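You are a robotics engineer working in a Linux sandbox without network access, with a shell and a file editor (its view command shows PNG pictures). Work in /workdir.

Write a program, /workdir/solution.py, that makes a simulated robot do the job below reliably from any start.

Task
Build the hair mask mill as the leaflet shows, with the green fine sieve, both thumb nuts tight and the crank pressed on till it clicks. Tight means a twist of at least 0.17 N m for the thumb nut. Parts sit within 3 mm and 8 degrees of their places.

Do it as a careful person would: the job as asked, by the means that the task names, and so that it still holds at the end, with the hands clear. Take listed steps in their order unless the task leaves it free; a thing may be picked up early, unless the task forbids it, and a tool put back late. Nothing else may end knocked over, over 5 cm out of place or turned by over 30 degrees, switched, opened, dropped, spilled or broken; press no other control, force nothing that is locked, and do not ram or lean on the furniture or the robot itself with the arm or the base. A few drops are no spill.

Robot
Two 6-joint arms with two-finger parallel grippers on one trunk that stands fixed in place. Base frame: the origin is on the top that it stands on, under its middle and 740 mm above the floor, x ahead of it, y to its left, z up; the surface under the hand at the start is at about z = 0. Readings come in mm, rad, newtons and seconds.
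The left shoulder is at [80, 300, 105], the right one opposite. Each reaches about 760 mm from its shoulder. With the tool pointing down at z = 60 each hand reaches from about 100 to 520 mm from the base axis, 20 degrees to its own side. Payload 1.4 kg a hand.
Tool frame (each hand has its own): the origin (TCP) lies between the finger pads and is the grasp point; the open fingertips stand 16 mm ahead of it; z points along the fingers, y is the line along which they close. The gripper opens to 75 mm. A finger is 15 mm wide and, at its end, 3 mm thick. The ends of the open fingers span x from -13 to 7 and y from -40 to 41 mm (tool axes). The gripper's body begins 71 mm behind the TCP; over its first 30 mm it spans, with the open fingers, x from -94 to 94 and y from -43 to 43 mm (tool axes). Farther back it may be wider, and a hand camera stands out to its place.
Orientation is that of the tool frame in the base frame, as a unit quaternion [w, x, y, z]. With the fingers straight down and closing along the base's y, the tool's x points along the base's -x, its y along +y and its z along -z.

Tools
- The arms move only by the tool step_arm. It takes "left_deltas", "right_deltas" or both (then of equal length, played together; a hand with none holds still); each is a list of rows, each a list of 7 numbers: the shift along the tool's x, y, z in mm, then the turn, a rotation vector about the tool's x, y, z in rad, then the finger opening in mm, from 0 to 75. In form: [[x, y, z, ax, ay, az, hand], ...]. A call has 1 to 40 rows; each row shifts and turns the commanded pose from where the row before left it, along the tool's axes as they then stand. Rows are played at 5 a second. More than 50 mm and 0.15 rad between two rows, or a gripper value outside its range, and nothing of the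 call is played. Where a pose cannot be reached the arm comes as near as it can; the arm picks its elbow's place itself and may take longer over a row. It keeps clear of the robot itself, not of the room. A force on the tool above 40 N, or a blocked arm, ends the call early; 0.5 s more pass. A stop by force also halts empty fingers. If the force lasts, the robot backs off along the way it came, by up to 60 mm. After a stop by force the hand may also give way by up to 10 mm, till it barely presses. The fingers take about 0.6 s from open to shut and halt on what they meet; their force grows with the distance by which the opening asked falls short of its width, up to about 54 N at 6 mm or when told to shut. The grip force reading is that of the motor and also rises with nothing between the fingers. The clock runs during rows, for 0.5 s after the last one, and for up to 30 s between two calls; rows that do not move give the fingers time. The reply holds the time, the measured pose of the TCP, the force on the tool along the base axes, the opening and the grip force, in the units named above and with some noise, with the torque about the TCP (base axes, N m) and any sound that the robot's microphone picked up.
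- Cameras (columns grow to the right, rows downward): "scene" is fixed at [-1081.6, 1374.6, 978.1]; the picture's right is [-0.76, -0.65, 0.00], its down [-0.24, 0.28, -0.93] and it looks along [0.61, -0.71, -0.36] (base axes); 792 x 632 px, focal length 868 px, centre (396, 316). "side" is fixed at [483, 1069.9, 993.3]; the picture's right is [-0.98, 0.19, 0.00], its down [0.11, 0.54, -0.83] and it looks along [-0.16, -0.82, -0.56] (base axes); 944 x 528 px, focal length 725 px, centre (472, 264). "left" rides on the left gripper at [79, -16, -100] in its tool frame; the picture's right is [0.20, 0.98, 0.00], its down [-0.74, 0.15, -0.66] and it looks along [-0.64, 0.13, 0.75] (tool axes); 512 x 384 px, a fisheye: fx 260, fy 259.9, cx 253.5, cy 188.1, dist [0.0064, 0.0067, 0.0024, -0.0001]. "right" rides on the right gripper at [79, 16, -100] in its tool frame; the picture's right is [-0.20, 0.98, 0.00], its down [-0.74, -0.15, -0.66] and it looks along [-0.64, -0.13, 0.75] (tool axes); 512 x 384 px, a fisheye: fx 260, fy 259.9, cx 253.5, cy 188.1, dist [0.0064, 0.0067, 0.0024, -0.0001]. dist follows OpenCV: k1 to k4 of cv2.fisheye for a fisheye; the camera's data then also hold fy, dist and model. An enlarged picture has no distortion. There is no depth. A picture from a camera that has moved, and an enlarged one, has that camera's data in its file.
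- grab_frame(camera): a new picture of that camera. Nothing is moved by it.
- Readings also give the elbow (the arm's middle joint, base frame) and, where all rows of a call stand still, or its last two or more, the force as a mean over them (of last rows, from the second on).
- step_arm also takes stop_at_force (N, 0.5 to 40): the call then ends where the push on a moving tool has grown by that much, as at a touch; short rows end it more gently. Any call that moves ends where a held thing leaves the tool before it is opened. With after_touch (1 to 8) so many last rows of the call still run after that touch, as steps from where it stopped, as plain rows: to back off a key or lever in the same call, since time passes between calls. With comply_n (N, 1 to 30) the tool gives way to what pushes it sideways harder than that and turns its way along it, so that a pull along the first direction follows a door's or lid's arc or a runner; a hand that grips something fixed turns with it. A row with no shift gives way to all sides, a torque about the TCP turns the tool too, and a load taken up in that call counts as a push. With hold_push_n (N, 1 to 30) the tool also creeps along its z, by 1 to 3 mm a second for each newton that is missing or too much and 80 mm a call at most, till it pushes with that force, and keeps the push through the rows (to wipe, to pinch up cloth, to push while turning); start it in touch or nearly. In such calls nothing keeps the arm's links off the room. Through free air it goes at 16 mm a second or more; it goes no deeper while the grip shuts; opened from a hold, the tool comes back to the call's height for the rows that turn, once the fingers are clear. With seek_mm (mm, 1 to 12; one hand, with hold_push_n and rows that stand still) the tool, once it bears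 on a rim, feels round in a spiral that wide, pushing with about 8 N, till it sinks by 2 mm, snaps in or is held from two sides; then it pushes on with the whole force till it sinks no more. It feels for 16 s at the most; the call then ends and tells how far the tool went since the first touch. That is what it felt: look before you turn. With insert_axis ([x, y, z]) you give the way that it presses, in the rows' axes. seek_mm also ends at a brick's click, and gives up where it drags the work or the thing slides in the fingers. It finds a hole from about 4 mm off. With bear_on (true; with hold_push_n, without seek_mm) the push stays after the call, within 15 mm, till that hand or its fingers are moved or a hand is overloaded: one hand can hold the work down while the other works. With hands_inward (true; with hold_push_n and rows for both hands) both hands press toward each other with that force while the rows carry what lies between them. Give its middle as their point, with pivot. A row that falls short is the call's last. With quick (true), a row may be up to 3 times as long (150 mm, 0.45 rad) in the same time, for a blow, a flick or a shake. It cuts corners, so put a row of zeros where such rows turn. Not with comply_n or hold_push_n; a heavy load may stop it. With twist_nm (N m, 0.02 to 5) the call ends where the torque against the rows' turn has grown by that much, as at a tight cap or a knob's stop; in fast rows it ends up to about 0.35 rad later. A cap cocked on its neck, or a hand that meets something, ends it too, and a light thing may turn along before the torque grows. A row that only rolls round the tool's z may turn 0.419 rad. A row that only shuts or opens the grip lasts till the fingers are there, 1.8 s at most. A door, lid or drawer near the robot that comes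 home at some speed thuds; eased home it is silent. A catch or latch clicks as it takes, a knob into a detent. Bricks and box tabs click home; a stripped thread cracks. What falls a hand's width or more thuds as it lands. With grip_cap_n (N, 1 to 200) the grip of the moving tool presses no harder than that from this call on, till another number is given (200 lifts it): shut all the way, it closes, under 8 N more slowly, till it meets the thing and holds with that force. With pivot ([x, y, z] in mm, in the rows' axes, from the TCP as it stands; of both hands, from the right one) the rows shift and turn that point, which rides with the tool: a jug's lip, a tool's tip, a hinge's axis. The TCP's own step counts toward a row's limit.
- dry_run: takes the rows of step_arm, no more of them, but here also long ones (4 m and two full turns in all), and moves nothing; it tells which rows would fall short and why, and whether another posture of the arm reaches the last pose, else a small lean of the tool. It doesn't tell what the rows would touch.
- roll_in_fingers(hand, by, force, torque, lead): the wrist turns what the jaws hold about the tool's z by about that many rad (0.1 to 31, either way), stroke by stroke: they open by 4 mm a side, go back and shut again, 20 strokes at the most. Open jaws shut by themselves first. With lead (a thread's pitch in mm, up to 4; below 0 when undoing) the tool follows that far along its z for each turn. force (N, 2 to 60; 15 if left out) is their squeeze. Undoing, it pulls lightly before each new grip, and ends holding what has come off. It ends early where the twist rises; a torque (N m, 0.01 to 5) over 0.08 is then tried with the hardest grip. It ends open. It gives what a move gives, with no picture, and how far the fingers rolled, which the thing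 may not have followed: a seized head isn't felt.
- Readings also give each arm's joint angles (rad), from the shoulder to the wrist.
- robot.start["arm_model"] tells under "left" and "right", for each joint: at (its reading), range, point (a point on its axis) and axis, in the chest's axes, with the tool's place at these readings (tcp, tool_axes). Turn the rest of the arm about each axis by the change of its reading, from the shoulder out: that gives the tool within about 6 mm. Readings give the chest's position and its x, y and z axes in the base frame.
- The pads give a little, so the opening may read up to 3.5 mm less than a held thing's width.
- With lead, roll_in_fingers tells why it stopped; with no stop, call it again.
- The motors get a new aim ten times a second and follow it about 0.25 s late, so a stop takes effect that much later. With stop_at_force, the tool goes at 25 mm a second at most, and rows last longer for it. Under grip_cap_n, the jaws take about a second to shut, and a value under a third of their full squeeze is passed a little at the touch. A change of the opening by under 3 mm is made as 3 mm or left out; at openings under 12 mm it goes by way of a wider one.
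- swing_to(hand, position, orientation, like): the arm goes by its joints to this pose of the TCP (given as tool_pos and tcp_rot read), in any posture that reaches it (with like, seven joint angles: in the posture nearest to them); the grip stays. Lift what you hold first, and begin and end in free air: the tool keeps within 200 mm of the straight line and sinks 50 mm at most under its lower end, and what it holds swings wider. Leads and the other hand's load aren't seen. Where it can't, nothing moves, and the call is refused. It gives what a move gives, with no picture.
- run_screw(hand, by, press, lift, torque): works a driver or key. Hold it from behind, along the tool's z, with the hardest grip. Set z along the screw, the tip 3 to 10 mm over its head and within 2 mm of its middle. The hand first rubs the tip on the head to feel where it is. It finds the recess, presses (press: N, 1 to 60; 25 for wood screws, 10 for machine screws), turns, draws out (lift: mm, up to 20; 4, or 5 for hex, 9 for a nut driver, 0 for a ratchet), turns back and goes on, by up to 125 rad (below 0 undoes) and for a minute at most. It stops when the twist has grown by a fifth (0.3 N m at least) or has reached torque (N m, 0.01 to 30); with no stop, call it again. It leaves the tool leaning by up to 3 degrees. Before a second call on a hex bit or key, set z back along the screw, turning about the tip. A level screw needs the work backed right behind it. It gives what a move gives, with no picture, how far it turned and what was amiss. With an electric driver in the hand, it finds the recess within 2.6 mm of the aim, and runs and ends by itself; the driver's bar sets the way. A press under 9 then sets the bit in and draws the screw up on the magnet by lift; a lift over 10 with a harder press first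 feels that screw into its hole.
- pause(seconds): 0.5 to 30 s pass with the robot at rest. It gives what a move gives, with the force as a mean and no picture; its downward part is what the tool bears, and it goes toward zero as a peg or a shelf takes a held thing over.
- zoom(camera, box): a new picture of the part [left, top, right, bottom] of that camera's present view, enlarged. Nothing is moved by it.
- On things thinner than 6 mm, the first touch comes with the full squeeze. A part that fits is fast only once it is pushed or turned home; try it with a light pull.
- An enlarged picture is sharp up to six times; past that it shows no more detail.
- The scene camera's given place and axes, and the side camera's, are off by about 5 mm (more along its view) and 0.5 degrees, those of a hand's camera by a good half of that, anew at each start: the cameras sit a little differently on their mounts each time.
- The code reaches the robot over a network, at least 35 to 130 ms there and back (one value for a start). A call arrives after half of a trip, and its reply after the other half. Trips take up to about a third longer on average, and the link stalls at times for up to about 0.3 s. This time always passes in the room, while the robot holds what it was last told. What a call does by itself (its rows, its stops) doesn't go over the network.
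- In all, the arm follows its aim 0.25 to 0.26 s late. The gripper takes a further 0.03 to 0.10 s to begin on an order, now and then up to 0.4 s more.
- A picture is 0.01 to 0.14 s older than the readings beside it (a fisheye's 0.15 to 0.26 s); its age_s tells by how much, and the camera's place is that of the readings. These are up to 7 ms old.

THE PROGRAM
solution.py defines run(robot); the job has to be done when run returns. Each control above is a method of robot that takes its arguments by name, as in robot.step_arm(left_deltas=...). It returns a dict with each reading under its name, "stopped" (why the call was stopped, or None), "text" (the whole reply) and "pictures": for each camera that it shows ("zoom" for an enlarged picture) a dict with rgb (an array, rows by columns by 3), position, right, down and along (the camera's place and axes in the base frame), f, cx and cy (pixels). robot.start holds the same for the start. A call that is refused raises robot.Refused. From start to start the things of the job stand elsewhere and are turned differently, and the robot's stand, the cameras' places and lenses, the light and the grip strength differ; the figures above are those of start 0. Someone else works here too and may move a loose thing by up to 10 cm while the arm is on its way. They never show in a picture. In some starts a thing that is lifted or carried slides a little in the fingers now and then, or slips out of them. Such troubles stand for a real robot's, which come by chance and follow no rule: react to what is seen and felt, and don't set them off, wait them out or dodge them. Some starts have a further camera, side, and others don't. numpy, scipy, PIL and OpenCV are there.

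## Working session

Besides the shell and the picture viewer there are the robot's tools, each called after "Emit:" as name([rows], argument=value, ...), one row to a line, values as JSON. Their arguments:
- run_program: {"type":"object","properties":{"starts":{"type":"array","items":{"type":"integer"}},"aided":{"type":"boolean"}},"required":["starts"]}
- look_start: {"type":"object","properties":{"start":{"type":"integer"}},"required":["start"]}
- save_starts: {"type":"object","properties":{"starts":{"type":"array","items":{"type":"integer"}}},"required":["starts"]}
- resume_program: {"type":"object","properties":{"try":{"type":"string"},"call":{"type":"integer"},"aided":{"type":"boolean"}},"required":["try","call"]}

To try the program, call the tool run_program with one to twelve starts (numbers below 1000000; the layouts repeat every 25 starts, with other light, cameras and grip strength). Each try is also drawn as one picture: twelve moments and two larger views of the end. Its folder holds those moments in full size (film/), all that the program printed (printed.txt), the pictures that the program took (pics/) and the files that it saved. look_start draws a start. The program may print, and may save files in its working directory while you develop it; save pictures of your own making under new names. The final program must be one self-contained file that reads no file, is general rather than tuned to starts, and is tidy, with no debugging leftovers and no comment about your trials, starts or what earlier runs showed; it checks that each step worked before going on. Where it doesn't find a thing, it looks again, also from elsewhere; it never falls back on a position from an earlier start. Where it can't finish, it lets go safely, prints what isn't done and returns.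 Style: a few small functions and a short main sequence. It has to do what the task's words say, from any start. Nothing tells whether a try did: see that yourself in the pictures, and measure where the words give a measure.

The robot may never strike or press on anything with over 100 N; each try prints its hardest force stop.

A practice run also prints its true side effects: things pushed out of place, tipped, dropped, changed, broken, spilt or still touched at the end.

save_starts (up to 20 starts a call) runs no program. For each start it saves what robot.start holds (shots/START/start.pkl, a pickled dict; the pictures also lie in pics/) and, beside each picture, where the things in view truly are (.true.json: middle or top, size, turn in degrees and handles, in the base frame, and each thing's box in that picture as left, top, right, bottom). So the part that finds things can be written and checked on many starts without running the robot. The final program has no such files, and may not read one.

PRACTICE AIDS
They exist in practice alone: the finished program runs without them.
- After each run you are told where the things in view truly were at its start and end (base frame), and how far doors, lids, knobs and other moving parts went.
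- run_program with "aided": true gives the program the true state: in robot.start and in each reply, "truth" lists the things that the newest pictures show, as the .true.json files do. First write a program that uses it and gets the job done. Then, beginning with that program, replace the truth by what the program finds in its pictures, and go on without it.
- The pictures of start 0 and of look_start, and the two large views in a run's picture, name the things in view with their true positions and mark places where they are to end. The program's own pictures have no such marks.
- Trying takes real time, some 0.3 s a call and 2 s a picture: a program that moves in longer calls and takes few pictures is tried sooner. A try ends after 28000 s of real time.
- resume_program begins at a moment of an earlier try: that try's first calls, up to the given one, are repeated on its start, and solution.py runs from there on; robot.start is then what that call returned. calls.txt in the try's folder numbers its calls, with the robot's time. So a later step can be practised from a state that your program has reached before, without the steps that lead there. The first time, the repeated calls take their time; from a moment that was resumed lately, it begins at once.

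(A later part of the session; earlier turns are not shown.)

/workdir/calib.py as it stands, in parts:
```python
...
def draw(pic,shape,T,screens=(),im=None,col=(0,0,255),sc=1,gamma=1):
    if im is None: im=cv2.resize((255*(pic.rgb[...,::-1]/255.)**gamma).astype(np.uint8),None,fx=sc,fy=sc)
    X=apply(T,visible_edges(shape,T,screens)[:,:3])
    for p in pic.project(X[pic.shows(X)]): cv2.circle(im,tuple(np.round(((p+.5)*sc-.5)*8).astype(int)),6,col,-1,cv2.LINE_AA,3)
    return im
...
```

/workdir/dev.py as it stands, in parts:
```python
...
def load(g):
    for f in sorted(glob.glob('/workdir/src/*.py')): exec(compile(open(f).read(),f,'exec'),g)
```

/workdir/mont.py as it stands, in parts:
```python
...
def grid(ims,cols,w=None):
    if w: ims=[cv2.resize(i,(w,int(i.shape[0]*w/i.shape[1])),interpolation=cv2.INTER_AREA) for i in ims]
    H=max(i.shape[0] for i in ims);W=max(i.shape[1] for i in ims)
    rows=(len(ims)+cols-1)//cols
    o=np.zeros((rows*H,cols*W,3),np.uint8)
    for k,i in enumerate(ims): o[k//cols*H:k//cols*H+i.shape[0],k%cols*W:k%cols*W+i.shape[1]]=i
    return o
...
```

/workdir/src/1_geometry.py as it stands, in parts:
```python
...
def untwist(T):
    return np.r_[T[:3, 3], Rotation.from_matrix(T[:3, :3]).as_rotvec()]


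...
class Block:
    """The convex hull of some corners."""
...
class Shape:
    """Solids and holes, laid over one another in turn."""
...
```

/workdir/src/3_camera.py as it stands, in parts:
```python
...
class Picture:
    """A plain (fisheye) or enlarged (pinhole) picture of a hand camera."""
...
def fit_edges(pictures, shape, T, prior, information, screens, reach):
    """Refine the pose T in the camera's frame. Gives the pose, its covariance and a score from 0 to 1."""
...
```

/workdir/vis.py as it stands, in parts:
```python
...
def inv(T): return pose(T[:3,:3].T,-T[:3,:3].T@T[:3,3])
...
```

View /workdir/pics/a.png

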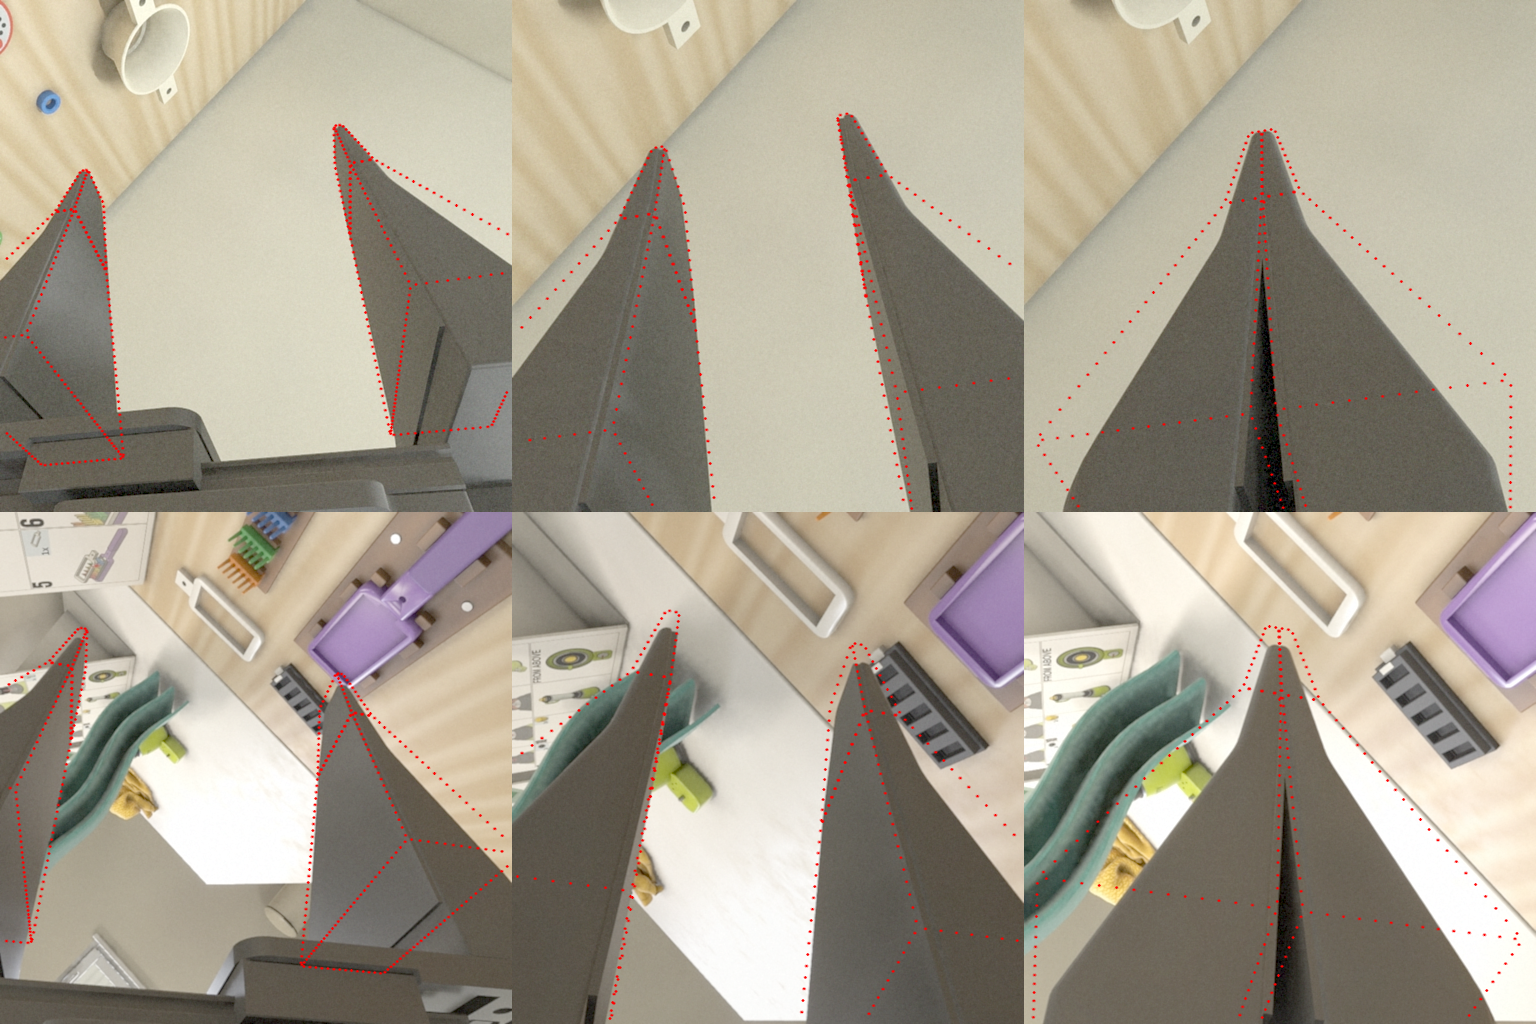

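```bash
cd /workdir && ls && wc -l src/*.py && cat src/1_geometry.py src/3_camera.py
```

```text
__pycache__
an1.py
base.py
c_finger.py
cal.py
calib.py
dev.py
geo.py
harness.py
kin.py
lay.py
mont.py
pics
runs
shots
solution.py
src
standfits.pkl
start0
svy.py
svy2.py
t1.py
t2.py
t3.py
t4.py
t5.py
vis.py
  179 src/1_geometry.py
  109 src/3_camera.py
  125 src/4_arm.py
  413 total
"""Build the hair mask mill with two soft arms, guided by the hand cameras.

Lengths are in mm and angles in rad. A pose is a 4 x 4 matrix.
"""
import itertools
from dataclasses import dataclass, field

import cv2
import numpy as np
from scipy.spatial import ConvexHull, cKDTree
from scipy.spatial.transform import Rotation

DEG = np.pi / 180
norm = np.linalg.norm


class Trouble(Exception):
    """A step did not work out."""


# ---------------------------------------------------------------- poses

def shift(x=0.0, y=0.0, z=0.0):
    T = np.eye(4)
    T[:3, 3] = x, y, z
    return T


def turn(axis, angle):
    i, j = {"x": (1, 2), "y": (2, 0), "z": (0, 1)}[axis]
    T = np.eye(4)
    T[i, i] = T[j, j] = np.cos(angle)
    T[j, i] = np.sin(angle)
    T[i, j] = -T[j, i]
    return T


def twist(v):
    """The pose of a shift and a rotation vector."""
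    T = shift(*v[:3])
    T[:3, :3] = cv2.Rodrigues(np.array(v[3:], float))[0]
    return T


def untwist(T):
    return np.r_[T[:3, 3], Rotation.from_matrix(T[:3, :3]).as_rotvec()]


def inv(T):
    out = np.eye(4)
    out[:3, :3] = T[:3, :3].T
    out[:3, 3] = -T[:3, 3] @ T[:3, :3]
    return out


def apply(T, points):
    return np.asarray(points, float) @ T[:3, :3].T + T[:3, 3]


def unit(v):
    return v / (norm(v, axis=-1, keepdims=True) + 1e-12)


def slopes(function, x, step=1e-5):
    """The Jacobian of a function at x."""
    y = function(x)
    return np.stack([(function(x + d) - y) / step for d in np.eye(len(x)) * step], -1)


# ---------------------------------------------------------------- shapes
# An edge sample is a row: point, tangent, the normals of its two faces, and whether it is a crease.

class Lathe:
    """A profile of (r, z) corners swept round a point or round a core rectangle."""

    def __init__(self, profile, at=np.eye(4), core=(0, 0), hole=False):
        self.profile, self.core = np.array(profile, float), np.array(core, float)
        self.at, self.hole = at, hole
        self.low = self.profile[:, 1].min()
        cells = np.round((self.profile - [0, self.low]) * 10 + [0, 1]).astype(np.int32)
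        self.section = cv2.fillPoly(np.zeros(cells.max(0)[::-1] + 2, np.uint8), [cells], 1)

    def holds(self, points):
        X = apply(inv(self.at), points)
        r = norm(np.maximum(abs(X[:, :2]) - self.core, 0), axis=1)
        rows, columns = self.section.shape
        return self.section[np.clip((X[:, 2] - self.low) * 10 + 1.5, 0, rows - 1).astype(int),
                            np.minimum(r * 10 + .5, columns - 1).astype(int)] > 0

    def ring(self, angles):
        out = np.c_[np.cos(angles), np.sin(angles), 0 * angles]
        return np.sign(out) * [*self.core, 0], out

    def edges(self):
        up, rows = np.array([0, 0, 1.]), []
        runs = np.roll(self.profile, -1, 0) - self.profile
        faces = unit(runs[:, ::-1] * [1, -1])

        def normal(k, out):
            return out * faces[k, 0] + up * faces[k, 1]

        for k, ((r, z), (dr, dz)) in enumerate(zip(self.profile, runs)):
            if r > 0:
                centre, out = self.ring(midpoints(4 * np.clip(int(r * .8), 1, 16)) * 2 * np.pi)
                for axis, sign in itertools.product((0, 1), (1, -1)):
                    along = np.outer(midpoints(self.core[axis]) * 2 - 1, np.eye(3)[axis] * self.core[axis])
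                    side = np.eye(3)[1 - axis] * sign
                    centre = np.r_[centre, along + side * self.core[1 - axis]]
                    out = np.r_[out, along * 0 + side]
                rows.append(np.c_[centre + out * r + up * z, np.cross(up, out), normal(k - 1, out),
                                  normal(k, out), np.full(len(out), faces[k - 1] @ faces[k] < .9)])
            if abs(faces[k, 0]) > .3 and 2 * r + dr > 0:
                angles = midpoints(48) * 2 * np.pi
                centre, out = self.ring(angles)
                before, after = (normal(k, self.ring(angles + d)[1]) for d in (-np.pi / 48, np.pi / 48))
                for t in midpoints(np.hypot(dr, dz) / 2):
                    rows.append(np.c_[centre + out * (r + t * dr) + up * (z + t * dz),
                                      unit(out * dr + up * dz), before, after, np.zeros(48)])
        E, R = np.concatenate(rows), self.at[:3, :3]
        N = -R if self.hole else R
        return np.c_[apply(self.at, E[:, :3]), E[:, 3:6] @ R.T, E[:, 6:9] @ N.T, E[:, 9:12] @ N.T, E[:, 12]]


class Block:
    """The convex hull of some corners."""
    hole = False

    def __init__(self, corners):
        self.hull = ConvexHull(corners)

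    def holds(self, points):
        planes = self.hull.equations
        return (points @ planes[:, :3].T + planes[:, 3] < 0).all(1)

    def edges(self):
        hull, rows = self.hull, []
        for f, g in ((f, g) for f, others in enumerate(hull.neighbors) for g in others if f < g):
            m, n = hull.equations[[f, g], :3]
            if m @ n < .97:
                a, b = hull.points[np.intersect1d(hull.simplices[f], hull.simplices[g])]
                rows += [np.r_[a + t * (b - a), unit(b - a), m, n, 1] for t in midpoints(norm(b - a) / 2)]
        return np.array(rows)


class Shape:
    """Solids and holes, laid over one another in turn."""

    def __init__(self, *solids):
        self.solids = solids
        self.edges = np.concatenate([solid.edges() for solid in solids])
        self.points = self.edges[:, :3]
        self.low, self.high = self.points.min(0), self.points.max(0)
        self.middle, self.radius = (self.low + self.high) / 2, norm(self.high - self.low) / 2

    def holds(self, points):
        near = ((points > self.low - .5) & (points < self.high + .5)).all(-1)
        X = points[near]
        inside = np.zeros(len(X), bool)
        for solid in self.solids:
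            inside = inside & ~solid.holds(X) if solid.hole else inside | solid.holds(X)
        near[near] = inside
        return near


def midpoints(count):
    count = int(np.ceil(count))
    return (np.arange(count) + .5) / max(count, 1)


def tube(outer, z0, z1, inner=0):
    return [(inner, z0), (outer, z0), (outer, z1), (inner, z1)]


def pin(r, z0, z1, chamfer):
    return [(0, z0), (r, z0), (r, z1 - chamfer), (r - chamfer, z1), (0, z1)]


def box(xs, ys, zs):
    return list(itertools.product(xs, ys, zs))
# ---------------------------------------------------------------- pictures

SIGHT_STEPS = np.r_[.7, 1.3, np.arange(2, 20.), np.arange(20, 150, 2.)]


class Picture:
    """A plain (fisheye) or enlarged (pinhole) picture of a hand camera."""

    def __init__(self, data):
        self.rgb = data["rgb"]
        self.size = np.array(self.rgb.shape[1::-1])
        self.focal = np.array([data["f"], data.get("fy", data["f"])])
        self.centre = np.array([data["cx"], data["cy"]]) - .5
        self.lens = np.r_[data["dist"][::-1], 1] if "dist" in data else None

    def project(self, X):
        if self.lens is None:
            scale = 1 / np.maximum(X[..., 2], 1e-3)
        else:
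            r = np.hypot(X[..., 0], X[..., 1]) + 1e-9
            angle = np.arctan2(r, X[..., 2])
            scale = angle * np.polyval(self.lens, angle ** 2) / r
        return X[..., :2] * scale[..., None] * self.focal + self.centre

    def ray(self, pixel):
        x = (pixel - self.centre) / self.focal
        if self.lens is None:
            return unit(np.r_[x, 1])
        angle = norm(x)
        for _ in range(6):
            angle = norm(x) / np.polyval(self.lens, angle ** 2)
        return np.r_[unit(x) * np.sin(angle), np.cos(angle)]

    def shows(self, X, border=4):
        u = self.project(X)
        return (u > border).all(-1) & (u < self.size - border).all(-1) & (X[..., 2] > .5 * norm(X, axis=-1))

    def smooth(self):
        """The picture with less grain and stronger colours."""
        image = cv2.GaussianBlur(self.rgb.astype(np.float32), (0, 0), 1.0)
        return 2 * image - image.mean(2, keepdims=True)

    def edge_peaks(self, pixels, normals, reach):
        """Strength (0 to 1) and place of the edges that cross each normal."""
        steps, image = np.arange(-reach - 2, reach + 3.), self.smooth()
        line = pixels[:, None] + normals[:, None] * steps[:, None]
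        beside = (normals[:, ::-1] * [1, -1])[:, None]
        a, b, c = (cv2.remap(image, (line + k * beside).astype(np.float32), None, cv2.INTER_LINEAR,
                             borderMode=cv2.BORDER_REPLICATE) for k in (-1.5, 0, 1.5))
        colour, askew = (a + b + c) / 3, norm(c - a, axis=2)[:, 2:-2] / 3
        slope = norm(colour[:, 2:] - colour[:, :-2], axis=2) / 2
        a, b, c = slope[:, :-2], slope[:, 1:-1], slope[:, 2:]
        peak = (b > a) & (b >= c) & (askew < .6 * b)
        faint = .05 * (colour[:, 2:-2].mean(2) + 25)
        return peak * b ** 2 / (b ** 2 + faint ** 2), steps[2:-2] + peak * .5 * (a - c) / np.minimum(a - 2 * b + c, -1e-9)


def visible_edges(shape, T, screens):
    """The edge samples that a camera at the origin sees of a shape at T, past the (shape, pose) screens."""
    E = shape.edges
    sight = unit(inv(T)[:3, 3] - E[:, :3])
    a, b = (sight * E[:, 6:9]).sum(1), (sight * E[:, 9:12]).sum(1)
    facing = (a * b <= 0) | ((E[:, 12] > 0) & (a > 0) & (b > 0))
    E, sight = E[facing], sight[facing]
    rays = (E[:, :3] + .3 * unit(E[:, 6:9] + E[:, 9:12]))[:, None] + sight[:, None] * SIGHT_STEPS[:, None]
    hidden = shape.holds(rays).any(1)
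    for screen, pose in screens:
        hidden[~hidden] = screen.holds(apply(inv(pose) @ T, rays[~hidden])).any(1)
    return E[~hidden]


class Outline:
    """The edges found in one picture near those of a shape."""

    def __init__(self, picture, edges, T, reach):
        self.picture, self.points = picture, edges[:, :3]
        X = apply(T, self.points)
        self.pixels = picture.project(X)
        along = picture.project(X + edges[:, 3:6] @ T[:3, :3].T * .1) - self.pixels
        self.normals = unit(along[:, ::-1] * [1, -1])
        self.scale = picture.focal[0] / norm(X, axis=1)
        self.strength, self.place = picture.edge_peaks(self.pixels, self.normals, int(2 * reach * self.scale.max()) + 3)

    def offsets(self, T):
        return ((self.picture.project(apply(T, self.points)) - self.pixels) * self.normals).sum(1)

    def match(self, T, reach):
        """For each sample: how well it lies on an edge, the miss in pixels, and the miss's weight."""
        spread = np.maximum(.6 * reach * self.scale, .9)
        miss = self.place - self.offsets(T)[:, None]
        merit = self.strength * np.exp(-.5 * (miss / spread[:, None]) ** 2)
        best = np.arange(len(miss)), merit.argmax(1)
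        return merit[best], miss[best], merit[best] / np.maximum(spread, .25 * self.scale) ** 2 / 4


def fit_edges(pictures, shape, T, prior, information, screens, reach):
    """Refine the pose T in the camera's frame. Gives the pose, its covariance and a score from 0 to 1."""
    for span in (reach, reach / 2, min(reach / 3, .8), .5):
        edges = visible_edges(shape, T, screens)
        shown = [(picture, edges[picture.shows(apply(T, edges[:, :3]))]) for picture in pictures]
        outlines = [Outline(picture, part, T, span) for picture, part in shown if len(part) > 5]
        if not outlines:
            return T, np.linalg.inv(information), 0.
        J = np.concatenate([slopes(lambda v: o.offsets(T @ twist(v)), np.zeros(6)) for o in outlines])
        for k in range(5):
            merit, miss, weight = np.concatenate([o.match(T, span * .85 ** k) for o in outlines], axis=1)
            H = information + J.T @ (J * weight[:, None])
            T = T @ twist(np.linalg.solve(H, J.T @ (weight * miss) - information @ untwist(inv(prior) @ T)))
    return T, np.linalg.inv(H), merit.mean()
```

```bash
cd /workdir && cat src/4_arm.py dev.py harness.py calib.py c_finger.py solution.py
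```

```text
# ---------------------------------------------------------------- arms
# Joints: azimuth, shoulder, elbow, wrist pitch, wrist side and roll.

LIMITS = np.array([[-2.58, -1.536, .035, -1.536, -1.535, -2.059], [2.58, 2.059, 3.054, 1.536, 1.535, 2.059]])
FLANGE = turn("y", np.pi / 2) @ shift(44, 0, 166.3)
FRICTION = np.array([.42, 1.1, 1.05, .87, .8, .75]) * DEG
DOWN = turn("y", np.pi)


def links(side, q):
    """The frames of the upper arm, the forearm, the wrist and the tool."""
    upper = shift(60, 300 * side, 105) @ turn("z", q[0]) @ shift(20) @ turn("y", q[1])
    fore = upper @ shift(z=264) @ turn("y", q[2] - np.pi / 2)
    wrist = fore @ shift(245, 0, 60) @ turn("y", q[3])
    return upper, fore, wrist, wrist @ shift(74) @ turn("z", q[4]) @ turn("x", q[5]) @ FLANGE


def joints(side, tool):
    """The joint angles that put the tool at a pose, or None."""
    flange = tool @ inv(FLANGE)
    x, y, z = flange[:3, 3] - [60, 300 * side, 105]
    azimuth = np.arctan2(y, x)
    M = turn("z", -azimuth) @ flange
    pitch = np.arctan2(-M[2, 0], M[0, 0])
    r, z = np.hypot(x, y) - 20 - 74 * np.cos(pitch), z + 74 * np.sin(pitch)
    forearm = np.hypot(245, 60)
    cosine = (r * r + z * z - 264 ** 2 - forearm ** 2) / (2 * 264 * forearm)
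    if abs(cosine) > 1:
        return None
    bend = np.arccos(cosine)
    shoulder = np.arctan2(r, z) - np.arctan2(forearm * np.sin(bend), 264 + forearm * cosine)
    elbow = bend + np.arctan2(60, 245)
    return np.array([azimuth, shoulder, elbow, pitch - shoulder - elbow + np.pi / 2,
                     np.arcsin(np.clip(M[1, 0], -1, 1)), np.arctan2(-M[1, 2], M[1, 1])])


def leeway(q):
    """How far the joints are from their nearest limit."""
    return -1. if q is None else min((q - LIMITS[0]).min(), (LIMITS[1] - q).min())


def between(a, b, step):
    """Evenly spaced joint angles after a, up to b."""
    count = max(1, int(np.ceil(norm(b - a) / step)))
    return [a + (b - a) * k / count for k in range(1, count + 1)]


class Arm:
    """One arm as its motors see it, with a joint servo that works against the friction."""

    def __init__(self, robot, name, side):
        self.robot, self.name, self.side = robot, name, side
        self.lag = np.array([-FRICTION, FRICTION])
        self.read(robot.start)
        self.opening = min(self.width, 75.)
        start = robot.start["pictures"][name]
        camera = shift(*start["position"])
        camera[:3, :3] = Rotation.from_matrix(np.c_[start["right"], start["down"], start["along"]]).as_matrix()
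        self.mount, self.lens = inv(self.tool(self.q)) @ camera, Picture(start)
        self.aim_at(self.q)

    def tool(self, q):
        return links(self.side, q)[3]

    def read(self, reply):
        """Take the joint angles from the readings; the tool's position is the finest of them."""
        T = shift(*reply[self.name + "_tool_pos"])
        T[:3, :3] = Rotation.from_quat(np.roll(reply[self.name + "_tcp_rot"], -1)).as_matrix()
        a = np.array(reply[self.name + "_joint angles"])[[0, 1, 3, 4, 5, 6]]
        q = (a - [0, 0, 0, 0, np.pi / 2, 0]) * [-self.side, 1, 1, 1, self.side, -self.side]
        weight = np.array([1, 1, 1, .01, .01, .01]) ** -1. * 10
        J = slopes(lambda v: untwist(inv(T) @ self.tool(v)) * weight, q)
        self.q = q - np.linalg.solve(J.T @ J + 1e6 * np.eye(6), J.T @ (untwist(inv(T) @ self.tool(q)) * weight))
        self.width, self.text = reply[self.name + "_gripper_width"], reply["text"]

    def aim_at(self, q):
        """Give the motors an absolute aim close to where they are; rows only count from the last aim."""
        self.aim = np.clip(q, LIMITS[0] + DEG, LIMITS[1] - DEG)
        T = self.tool(self.aim)
        self.read(self.robot.swing_to(hand=self.name, position=T[:3, 3].tolist(),
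                                      orientation=np.roll(Rotation.from_matrix(T[:3, :3]).as_quat(), 1).tolist()))

    def send(self, aims, opening=None, **options):
        """Play joint aims, one to a row. Gives the reason if the call was stopped."""
        self.opening = self.opening if opening is None else float(np.clip(opening, 0, 75))
        rows = []
        for aim in np.clip(aims, LIMITS[0] + .2 * DEG, LIMITS[1] - .2 * DEG):
            row = untwist(inv(self.tool(self.aim)) @ self.tool(aim))
            for q in between(self.aim, aim, norm(aim - self.aim) / max(norm(row[:3]) / 45, norm(row[3:]) / .14, .5) + 1e-9):
                rows.append([*untwist(inv(self.tool(self.aim)) @ self.tool(q)).tolist(), self.opening])
                self.aim = q
        for k in range(0, len(rows), 40):
            reply = self.robot.step_arm(**{self.name + "_deltas": rows[k:k + 40]}, **options)
            self.read(reply)
            if reply["stopped"] or "out of reach" in reply["text"]:
                self.aim_at(self.q)
                return reply["stopped"] or "out of reach"
        return None

    def lead(self, motion, least=.1 * DEG):
        """How far the aim has to be ahead of each joint for a motion; the middle of its play for none."""
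        return np.where(motion > least, self.lag[1], np.where(motion < -least, self.lag[0], self.lag.mean(0)))

    def follow(self, corners, opening=None, speed=.13, learn=True, **options):
        """Move through a list of joint angles, ease off at the end, and learn how far each joint trails."""
        corners = np.array([self.q, *corners])
        marks = np.r_[0, np.cumsum(norm(np.diff(corners, axis=0), axis=1))]
        left = [0.]
        while left[-1] < marks[-1]:
            left.append(left[-1] + min(speed, .012 + .6 * left[-1]))
        path = np.array([np.interp(marks[-1] - np.array(left[::-1]), marks, column) for column in corners.T]).T
        heading, aims = np.zeros(6), []
        for k in range(1, len(path)):
            ahead = path[min(k + 2, len(path) - 1)] - path[k - 1]
            heading = np.where(abs(ahead) > .1 * DEG, ahead, heading)
            aims.append(path[k] + self.lead(heading))
        stopped = self.send(aims + aims[-1:], opening, **options)
        if learn and not stopped:
            short = np.clip(path[-1] - self.q, -.5 * DEG, .5 * DEG) * (heading != 0)
            self.lag += np.where([heading < 0, heading > 0], .5, .2) * short
        return stopped

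    def picture(self, box=None):
        reply = self.robot.zoom(camera=self.name, box=box) if box else self.robot.grab_frame(camera=self.name)
        return Picture(reply["pictures"]["zoom" if box else self.name])
import glob,os,pickle,sys
def source(): return '\n\n'.join(open(f).read() for f in sorted(glob.glob('/workdir/src/*.py')))
def load(g):
    for f in sorted(glob.glob('/workdir/src/*.py')): exec(compile(open(f).read(),f,'exec'),g)
import sys,pickle,time,traceback
sys.path.insert(0,'/workdir')
class Tap:
    def __init__(s,robot):
        s._r=robot;s.start=robot.start;s.Refused=robot.Refused;s.log=[];s.n=0;s.truth=robot.start.get('truth')
    def __getattr__(s,k):
        f=getattr(s._r,k)
        def g(**kw):
            r=f(**kw);s.n+=1
            if r.get('truth'): s.truth=r['truth']
            s.log.append((k,kw,r));return r
        return g
import dev,pickle;dev.load(globals())
from mont import grid
np.set_printoptions(precision=2,suppress=True,linewidth=200)
def draw(pic,shape,T,screens=(),im=None,col=(0,0,255),sc=1,gamma=1):
    if im is None: im=cv2.resize((255*(pic.rgb[...,::-1]/255.)**gamma).astype(np.uint8),None,fx=sc,fy=sc)
    X=apply(T,visible_edges(shape,T,screens)[:,:3])
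    for p in pic.project(X[pic.shows(X)]): cv2.circle(im,tuple(np.round(((p+.5)*sc-.5)*8).astype(int)),6,col,-1,cv2.LINE_AA,3)
    return im
def indexed(S):
    S.edges=np.c_[S.edges,np.arange(len(S.edges))];return S
def calib(make,d,free,views,sig,spans=(2,2,1.5,1,1,.6,.6,.4,.4),dsig=1.5):
    """views: dict(pics=[(Picture,arg)],T,prior,screens)"""
    W=np.diag(1/np.array(sig,float)**2);d0=dict(d)
    for span in spans:
        cache={}
        def model(arg):
            if arg not in cache:
                S=indexed(make(d,arg));D=[]
                for k in free:
                    for e in (1e-3,-1e-3):
                        P=make({**d,k:d[k]+e},arg).points
                        if len(P)==len(S.points) and abs(P-S.points).max()<.01: D.append((P-S.points)/e);break
                    else: D.append(S.points*0)
                cache[arg]=S,np.array(D)
            return cache[arg]
        O=[]
        for v in views:
            o=[]
            for pic,arg in v['pics']:
                S,D=model(arg);E=visible_edges(S,v['T'],v.get('screens',()));E=E[pic.shows(apply(v['T'],E[:,:3]))]
                if len(E)>5: o.append((Outline(pic,E,v['T'],span),D[:,E[:,13].astype(int)]))
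            O.append(o)
        nv=len(views);N=6*nv+len(free);dd=np.zeros(len(free))
        for it in range(4):
            H=np.zeros((N,N));g=np.zeros(N);sc=[]
            for i,(v,o) in enumerate(zip(views,O)):
                ix=np.r_[6*i:6*i+6,6*nv:N];m=[]
                H[6*i:6*i+6,6*i:6*i+6]+=W;g[6*i:6*i+6]-=W@untwist(inv(v['prior'])@v['T'])
                for ol,D in o:
                    P=ol.points
                    def f(x): ol.points=P+np.tensordot(x[6:],D,1);r=ol.offsets(v['T']@twist(x[:6]));ol.points=P;return r
                    J=slopes(f,np.zeros(6+len(free)));merit,miss,w=ol.match(v['T'],span*.85**it);m.append(merit)
                    H[np.ix_(ix,ix)]+=J.T@(J*w[:,None]);g[ix]+=J.T@(w*miss)
                sc.append(np.concatenate(m).mean() if m else 0)
            H[6*nv:,6*nv:]+=np.eye(len(free))/dsig**2;g[6*nv:]-=np.array([d[k]-d0[k] for k in free])/dsig**2
            x=np.linalg.solve(H,g)
            for i,(v,o) in enumerate(zip(views,O)):
                v['T']=v['T']@twist(x[6*i:6*i+6])
                for ol,D in o: ol.points=ol.points+np.tensordot(x[6*nv:],D,1)
            for j,k in enumerate(free): d[k]+=x[6*nv+j]
    sd=np.sqrt(np.diag(np.linalg.inv(H)))[6*nv:]
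    print('scores',np.array(sc));print(' '.join(f'{k}={d[k]:.2f}({s:.2f})' for k,s in zip(free,sd)));return d
from calib import *
def make(d,w):
    g=type('d',(),d);S=[]
    for s in (1,-1):
        sec=[box(xs,[s*(w/2+u) for u in us],[z]) for xs,us,z in (((g.b0,g.f0),(0,g.t0),g.z0),((g.b1,g.f1),(g.i1,g.t1),g.z1),((g.b2,g.f2),(g.i2,g.t2),g.z2))]
        S+=[Block(sec[0]+sec[1]),Block(sec[1]+sec[2])]
    return Shape(*S)
d=dict(b0=-7,f0=7,t0=2.2,z0=16,b1=-19,f1=7,i1=.1,t1=6,z1=-3,b2=-58,f2=7,i2=1.5,t2=28,z2=-44)
views=[]
for s in (3,12,21,9):
    L=pickle.load(open(f'runs/013_start{s}/log.pkl','rb'))
    for side in (-1,1):
        F=[l for l in L if l['tag']=='finger' and l['side']==side];T=inv(F[0]['mount'])
        views.append(dict(pics=[(Picture(l['data']),round(l['w'],1)) for l in F],T=T,prior=T))
def show(ix): cv2.imwrite('pics/a.png',grid([draw(p,make(d,w),views[i]['T'],gamma=.55) for i in ix for p,w in views[i]['pics']],3))
if __name__=='__main__':
    for v in views:
        p,w=v['pics'][0];v['T']=fit_edges([p],make(d,w),v['T'],v['prior'],np.diag(1/np.array([3,3,3,.006,.006,.006])**2),(),5)[0]
    show((0,3))
import sys;sys.path.insert(0,'/workdir')
import dev,pickle;dev.load(globals())
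from harness import Tap
P=np.array([[-0.05, -0.24, 1.72, 1.37, 0.66, 0.82], [0.82, 0.1, 1.07, 1.3, 0.45, 1.46], [0.71, -0.02, 1.78, 0.41, 0.46, 1.89], [-0.14, -0.06, 1.73, 1.24, 0.58, 1.93], [0.42, -0.36, 1.98, 1.38, 0.56, 1.92], [0.16, -0.81, 2.09, 1.08, -0.49, 1.7], [0.38, -0.18, 1.92, 1.39, -0.81, -1.7]])
def run(robot):
    robot=Tap(robot);out=[];E=[]
    try:
        arms=[Arm(robot,'right',-1),Arm(robot,'left',1)]
        for a in arms: a.follow([a.q-[0,.35,0,0,0,0],np.array([0,-.6,1.95,1.3,0,0])])
        for a in arms:
            m=np.array([-a.side,1,1,1,-a.side,-a.side])
            a.picture([150,110,370,260]);out.append(dict(side=a.side,q=a.q,w=a.width,data=robot.log[-1][2]['pictures']['zoom'],tag='finger',mount=a.mount))
            for k,q in enumerate(P):
                a.follow([q*m],0);E.append(np.degrees(q*m-a.q))
                a.picture();out.append(dict(side=a.side,q=a.q,w=a.width,data=robot.log[-1][2]['pictures'][a.name],truth=robot.truth,tag='survey',mount=a.mount))
            a.follow([np.array([0,-.6,1.95,1.3,0,0])])
        print(np.sqrt(np.mean(np.square(E),0)).round(2))
    finally: pickle.dump(out,open('log.pkl','wb'))
```

```bash
cd /workdir && cat geo.py mont.py && cat > c_finger.py <<'EOF'
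from calib import *
def make(d,w):
    g=type('d',(),d);S=[]
    for s in (1,-1):
        sec=[box(xs,[s*(w/2+u) for u in us],[z]) for xs,us,z in (((g.b0,g.f0),(0,g.t0),g.z0),((g.b1,g.f1),(0,g.t1),g.z1),((g.b2,g.f2),(g.i2,g.t2),g.z2))]
        S+=[Block(sec[0]+sec[1]),Block(sec[1]+sec[2])]
    return Shape(*S)
d=dict(b0=-7,f0=7,t0=2,z0=16,b1=-28,f1=7,t1=7,z1=-12,b2=-60,f2=7,i2=1.5,t2=24,z2=-48)
views=[]
for s in (3,12,21,9):
    L=pickle.load(open(f'runs/013_start{s}/log.pkl','rb'))
    for side in (-1,1):
        F=[l for l in L if l['tag']=='finger' and l['side']==side];T=inv(F[0]['mount'])
        views.append(dict(pics=[(Picture(l['data']),round(l['w'],1)) for l in F],T=T,prior=T))
def show(ix): cv2.imwrite('pics/a.png',grid([draw(p,make(d,w),views[i]['T'],gamma=.55) for i in ix for p,w in views[i]['pics']],3))
if __name__=='__main__':
    for v in views:
        p,w=v['pics'][0];v['T']=fit_edges([p],make(d,w),v['T'],v['prior'],np.diag(1/np.array([3,3,3,.006,.006,.006])**2),(),5)[0]
    for v in views: print(untwist(inv(v['prior'])@v['T'])*[1,1,1,57,57,57])
    show((0,3))
EOF
python3 c_finger.py
```

```text
from vis import *
def cyl(r,z0,z1,ri=0): return [(ri,z0),(r,z0),(r,z1),(ri,z1)]
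DIM=dict(
stand=dict(a=80,b=46,c=18.3,z0=3,h0=13,h=14,bv=1,ro=30,ri=27.4,rh=19,px=60,pr=7,ph=112,sr=2.95,top=140,ch=1.),
cup=dict(r0=25,r1=29,ri=27,h=58),
hopper=dict(r0=29.5,z1=18,r1=29.5,r2=45.5,ri=43,h=46,ex=72,ew=12,ez=38,px=60,hr=3.8,l0=23,l1=27,lz=3),
sieve=dict(r=26,ri=23,h=4,pr=3.5,top=26,ch=1.3),
paddle=dict(hr=8,hh=42,sr=4.5,top=72,ch=1.3),
bar=dict(a=73,b=12,h=10,px=60,hr=3.8,cr=5.3),
ring=dict(r=10.3,h=9,ri=5.3,rc=6.5,ch=.6),
nut=dict(r=11.2,h=14,ri=3.2),
crank=dict(x0=-10,x1=46,w=10,h=14,c0=4,c1=8,kx=36,kr=9,k0=14.5,k1=38,kc=3))
def solids(name,d):
    g=type('d',(),d)
    if name=='stand': return [dict(profile=[(0,g.z0),(g.c,g.z0),(g.c,g.h0),(g.c-g.bv,g.h),(0,g.h)],core=(g.a-g.c,g.b-g.c)),dict(profile=cyl(g.ro,g.h,g.rh,g.ri))]+[dict(profile=[(0,g.h),(g.pr,g.h),(g.pr,g.ph),(g.sr,g.ph),(g.sr,g.top-g.ch),(g.sr-g.ch,g.top),(0,g.top)],at=(x,0,0)) for x in (-g.px,g.px)]
    if name=='cup': return [dict(profile=[(0,0),(g.r0,0),(g.r1,g.h),(g.ri,g.h),(g.r0-2,3),(0,3)])]
    if name=='hopper': return [dict(profile=[(g.l0,0),(g.r0,0),(g.r1,g.z1),(g.r2,g.h),(g.ri,g.h),(g.l1,g.z1),(g.l1,g.lz),(g.l0,g.lz)])]+[dict(profile=cyl(.3,g.ez,g.h),core=((g.ex-44)/2-.3,g.ew-.3),at=(s*(g.ex+44)/2,0,0)) for s in (1,-1)]+[dict(profile=cyl(g.hr,g.ez,g.h),at=(s*g.px,0,0),hole=True) for s in (1,-1)]
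    if name=='sieve': return [dict(profile=cyl(g.r,0,g.h,g.ri)),dict(profile=[(0,0),(g.ri,0),(g.ri,g.h-.5),(g.pr,g.h-.5),(g.pr,g.top-g.ch),(g.pr-g.ch,g.top),(0,g.top)])]
    if name=='paddle': return [dict(profile=[(0,0),(g.hr,0),(g.hr,g.hh),(g.sr,g.hh),(g.sr,g.top-g.ch),(g.sr-g.ch,g.top),(0,g.top)])]
    if name=='bar': return [dict(profile=cyl(.3,0,g.h),core=(g.a-.3,g.b-.3))]+[dict(profile=cyl(r,0,g.h),at=(x,0,0),hole=True) for x,r in ((-g.px,g.hr),(0,g.cr),(g.px,g.hr))]
    if name=='ring': return [dict(profile=[(g.ri,0),(g.r,0),(g.r,g.h-g.ch),(g.r-g.ch,g.h),(g.rc,g.h),(g.ri,g.h-g.rc+g.ri)])]
    if name=='nut': return [dict(profile=cyl(g.r,0,g.h,g.ri))]
    if name=='crank': return [dict(profile=cyl(g.c0,0,g.h),core=((g.x1-g.x0)/2-g.c0,g.w-g.c0),at=((g.x0+g.x1)/2,0,0)),dict(profile=[(0,g.k0),(g.kr-g.kc,g.k0),(g.kr,g.k0+g.kc),(g.kr,g.k1-g.kc),(g.kr-g.kc,g.k1),(0,g.k1)],at=(g.kx,0,0))]
def make(name,d=None,like=None):
    S=solids(name,d or DIM[name])
    return Shape(*[Solid(**k,counts=None if like is None else like.solids[i].counts) for i,k in enumerate(S)])
import pickle,numpy as np,cv2
def grid(ims,cols,w=None):
    if w: ims=[cv2.resize(i,(w,int(i.shape[0]*w/i.shape[1])),interpolation=cv2.INTER_AREA) for i in ims]
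    H=max(i.shape[0] for i in ims);W=max(i.shape[1] for i in ims)
    rows=(len(ims)+cols-1)//cols
    o=np.zeros((rows*H,cols*W,3),np.uint8)
    for k,i in enumerate(ims): o[k//cols*H:k//cols*H+i.shape[0],k%cols*W:k%cols*W+i.shape[1]]=i
    return o
if __name__=='__main__':
    D=[pickle.load(open(f'shots/{s}/start.pkl','rb')) for s in range(28)]
    cv2.imwrite('pics/m_right.png',grid([d['pictures']['right']['rgb'][...,::-1] for d in D[1:13]],4))
    cv2.imwrite('pics/m_scene.png',grid([D[i]['pictures']['scene']['rgb'][...,::-1] for i in (3,9,19,25)],2))
[ 0.1   2.36 -0.42 -0.06  0.    0.06]
[ 1.16 -0.07 -1.63 -0.4   0.19  0.31]
[ 0.1   2.   -1.45  0.25 -0.46 -0.46]
[3.18 0.65 3.09 0.31 0.   0.04]
[ 2.87 -0.62 -2.78 -0.02 -0.17 -0.12]
[ 0.6   2.97 -4.16 -0.44 -0.25  0.02]
[-0.42 -1.23  0.79  0.36 -0.35 -0.54]
[ 1.1  -0.95 -2.82 -0.17  0.09  0.01]
```

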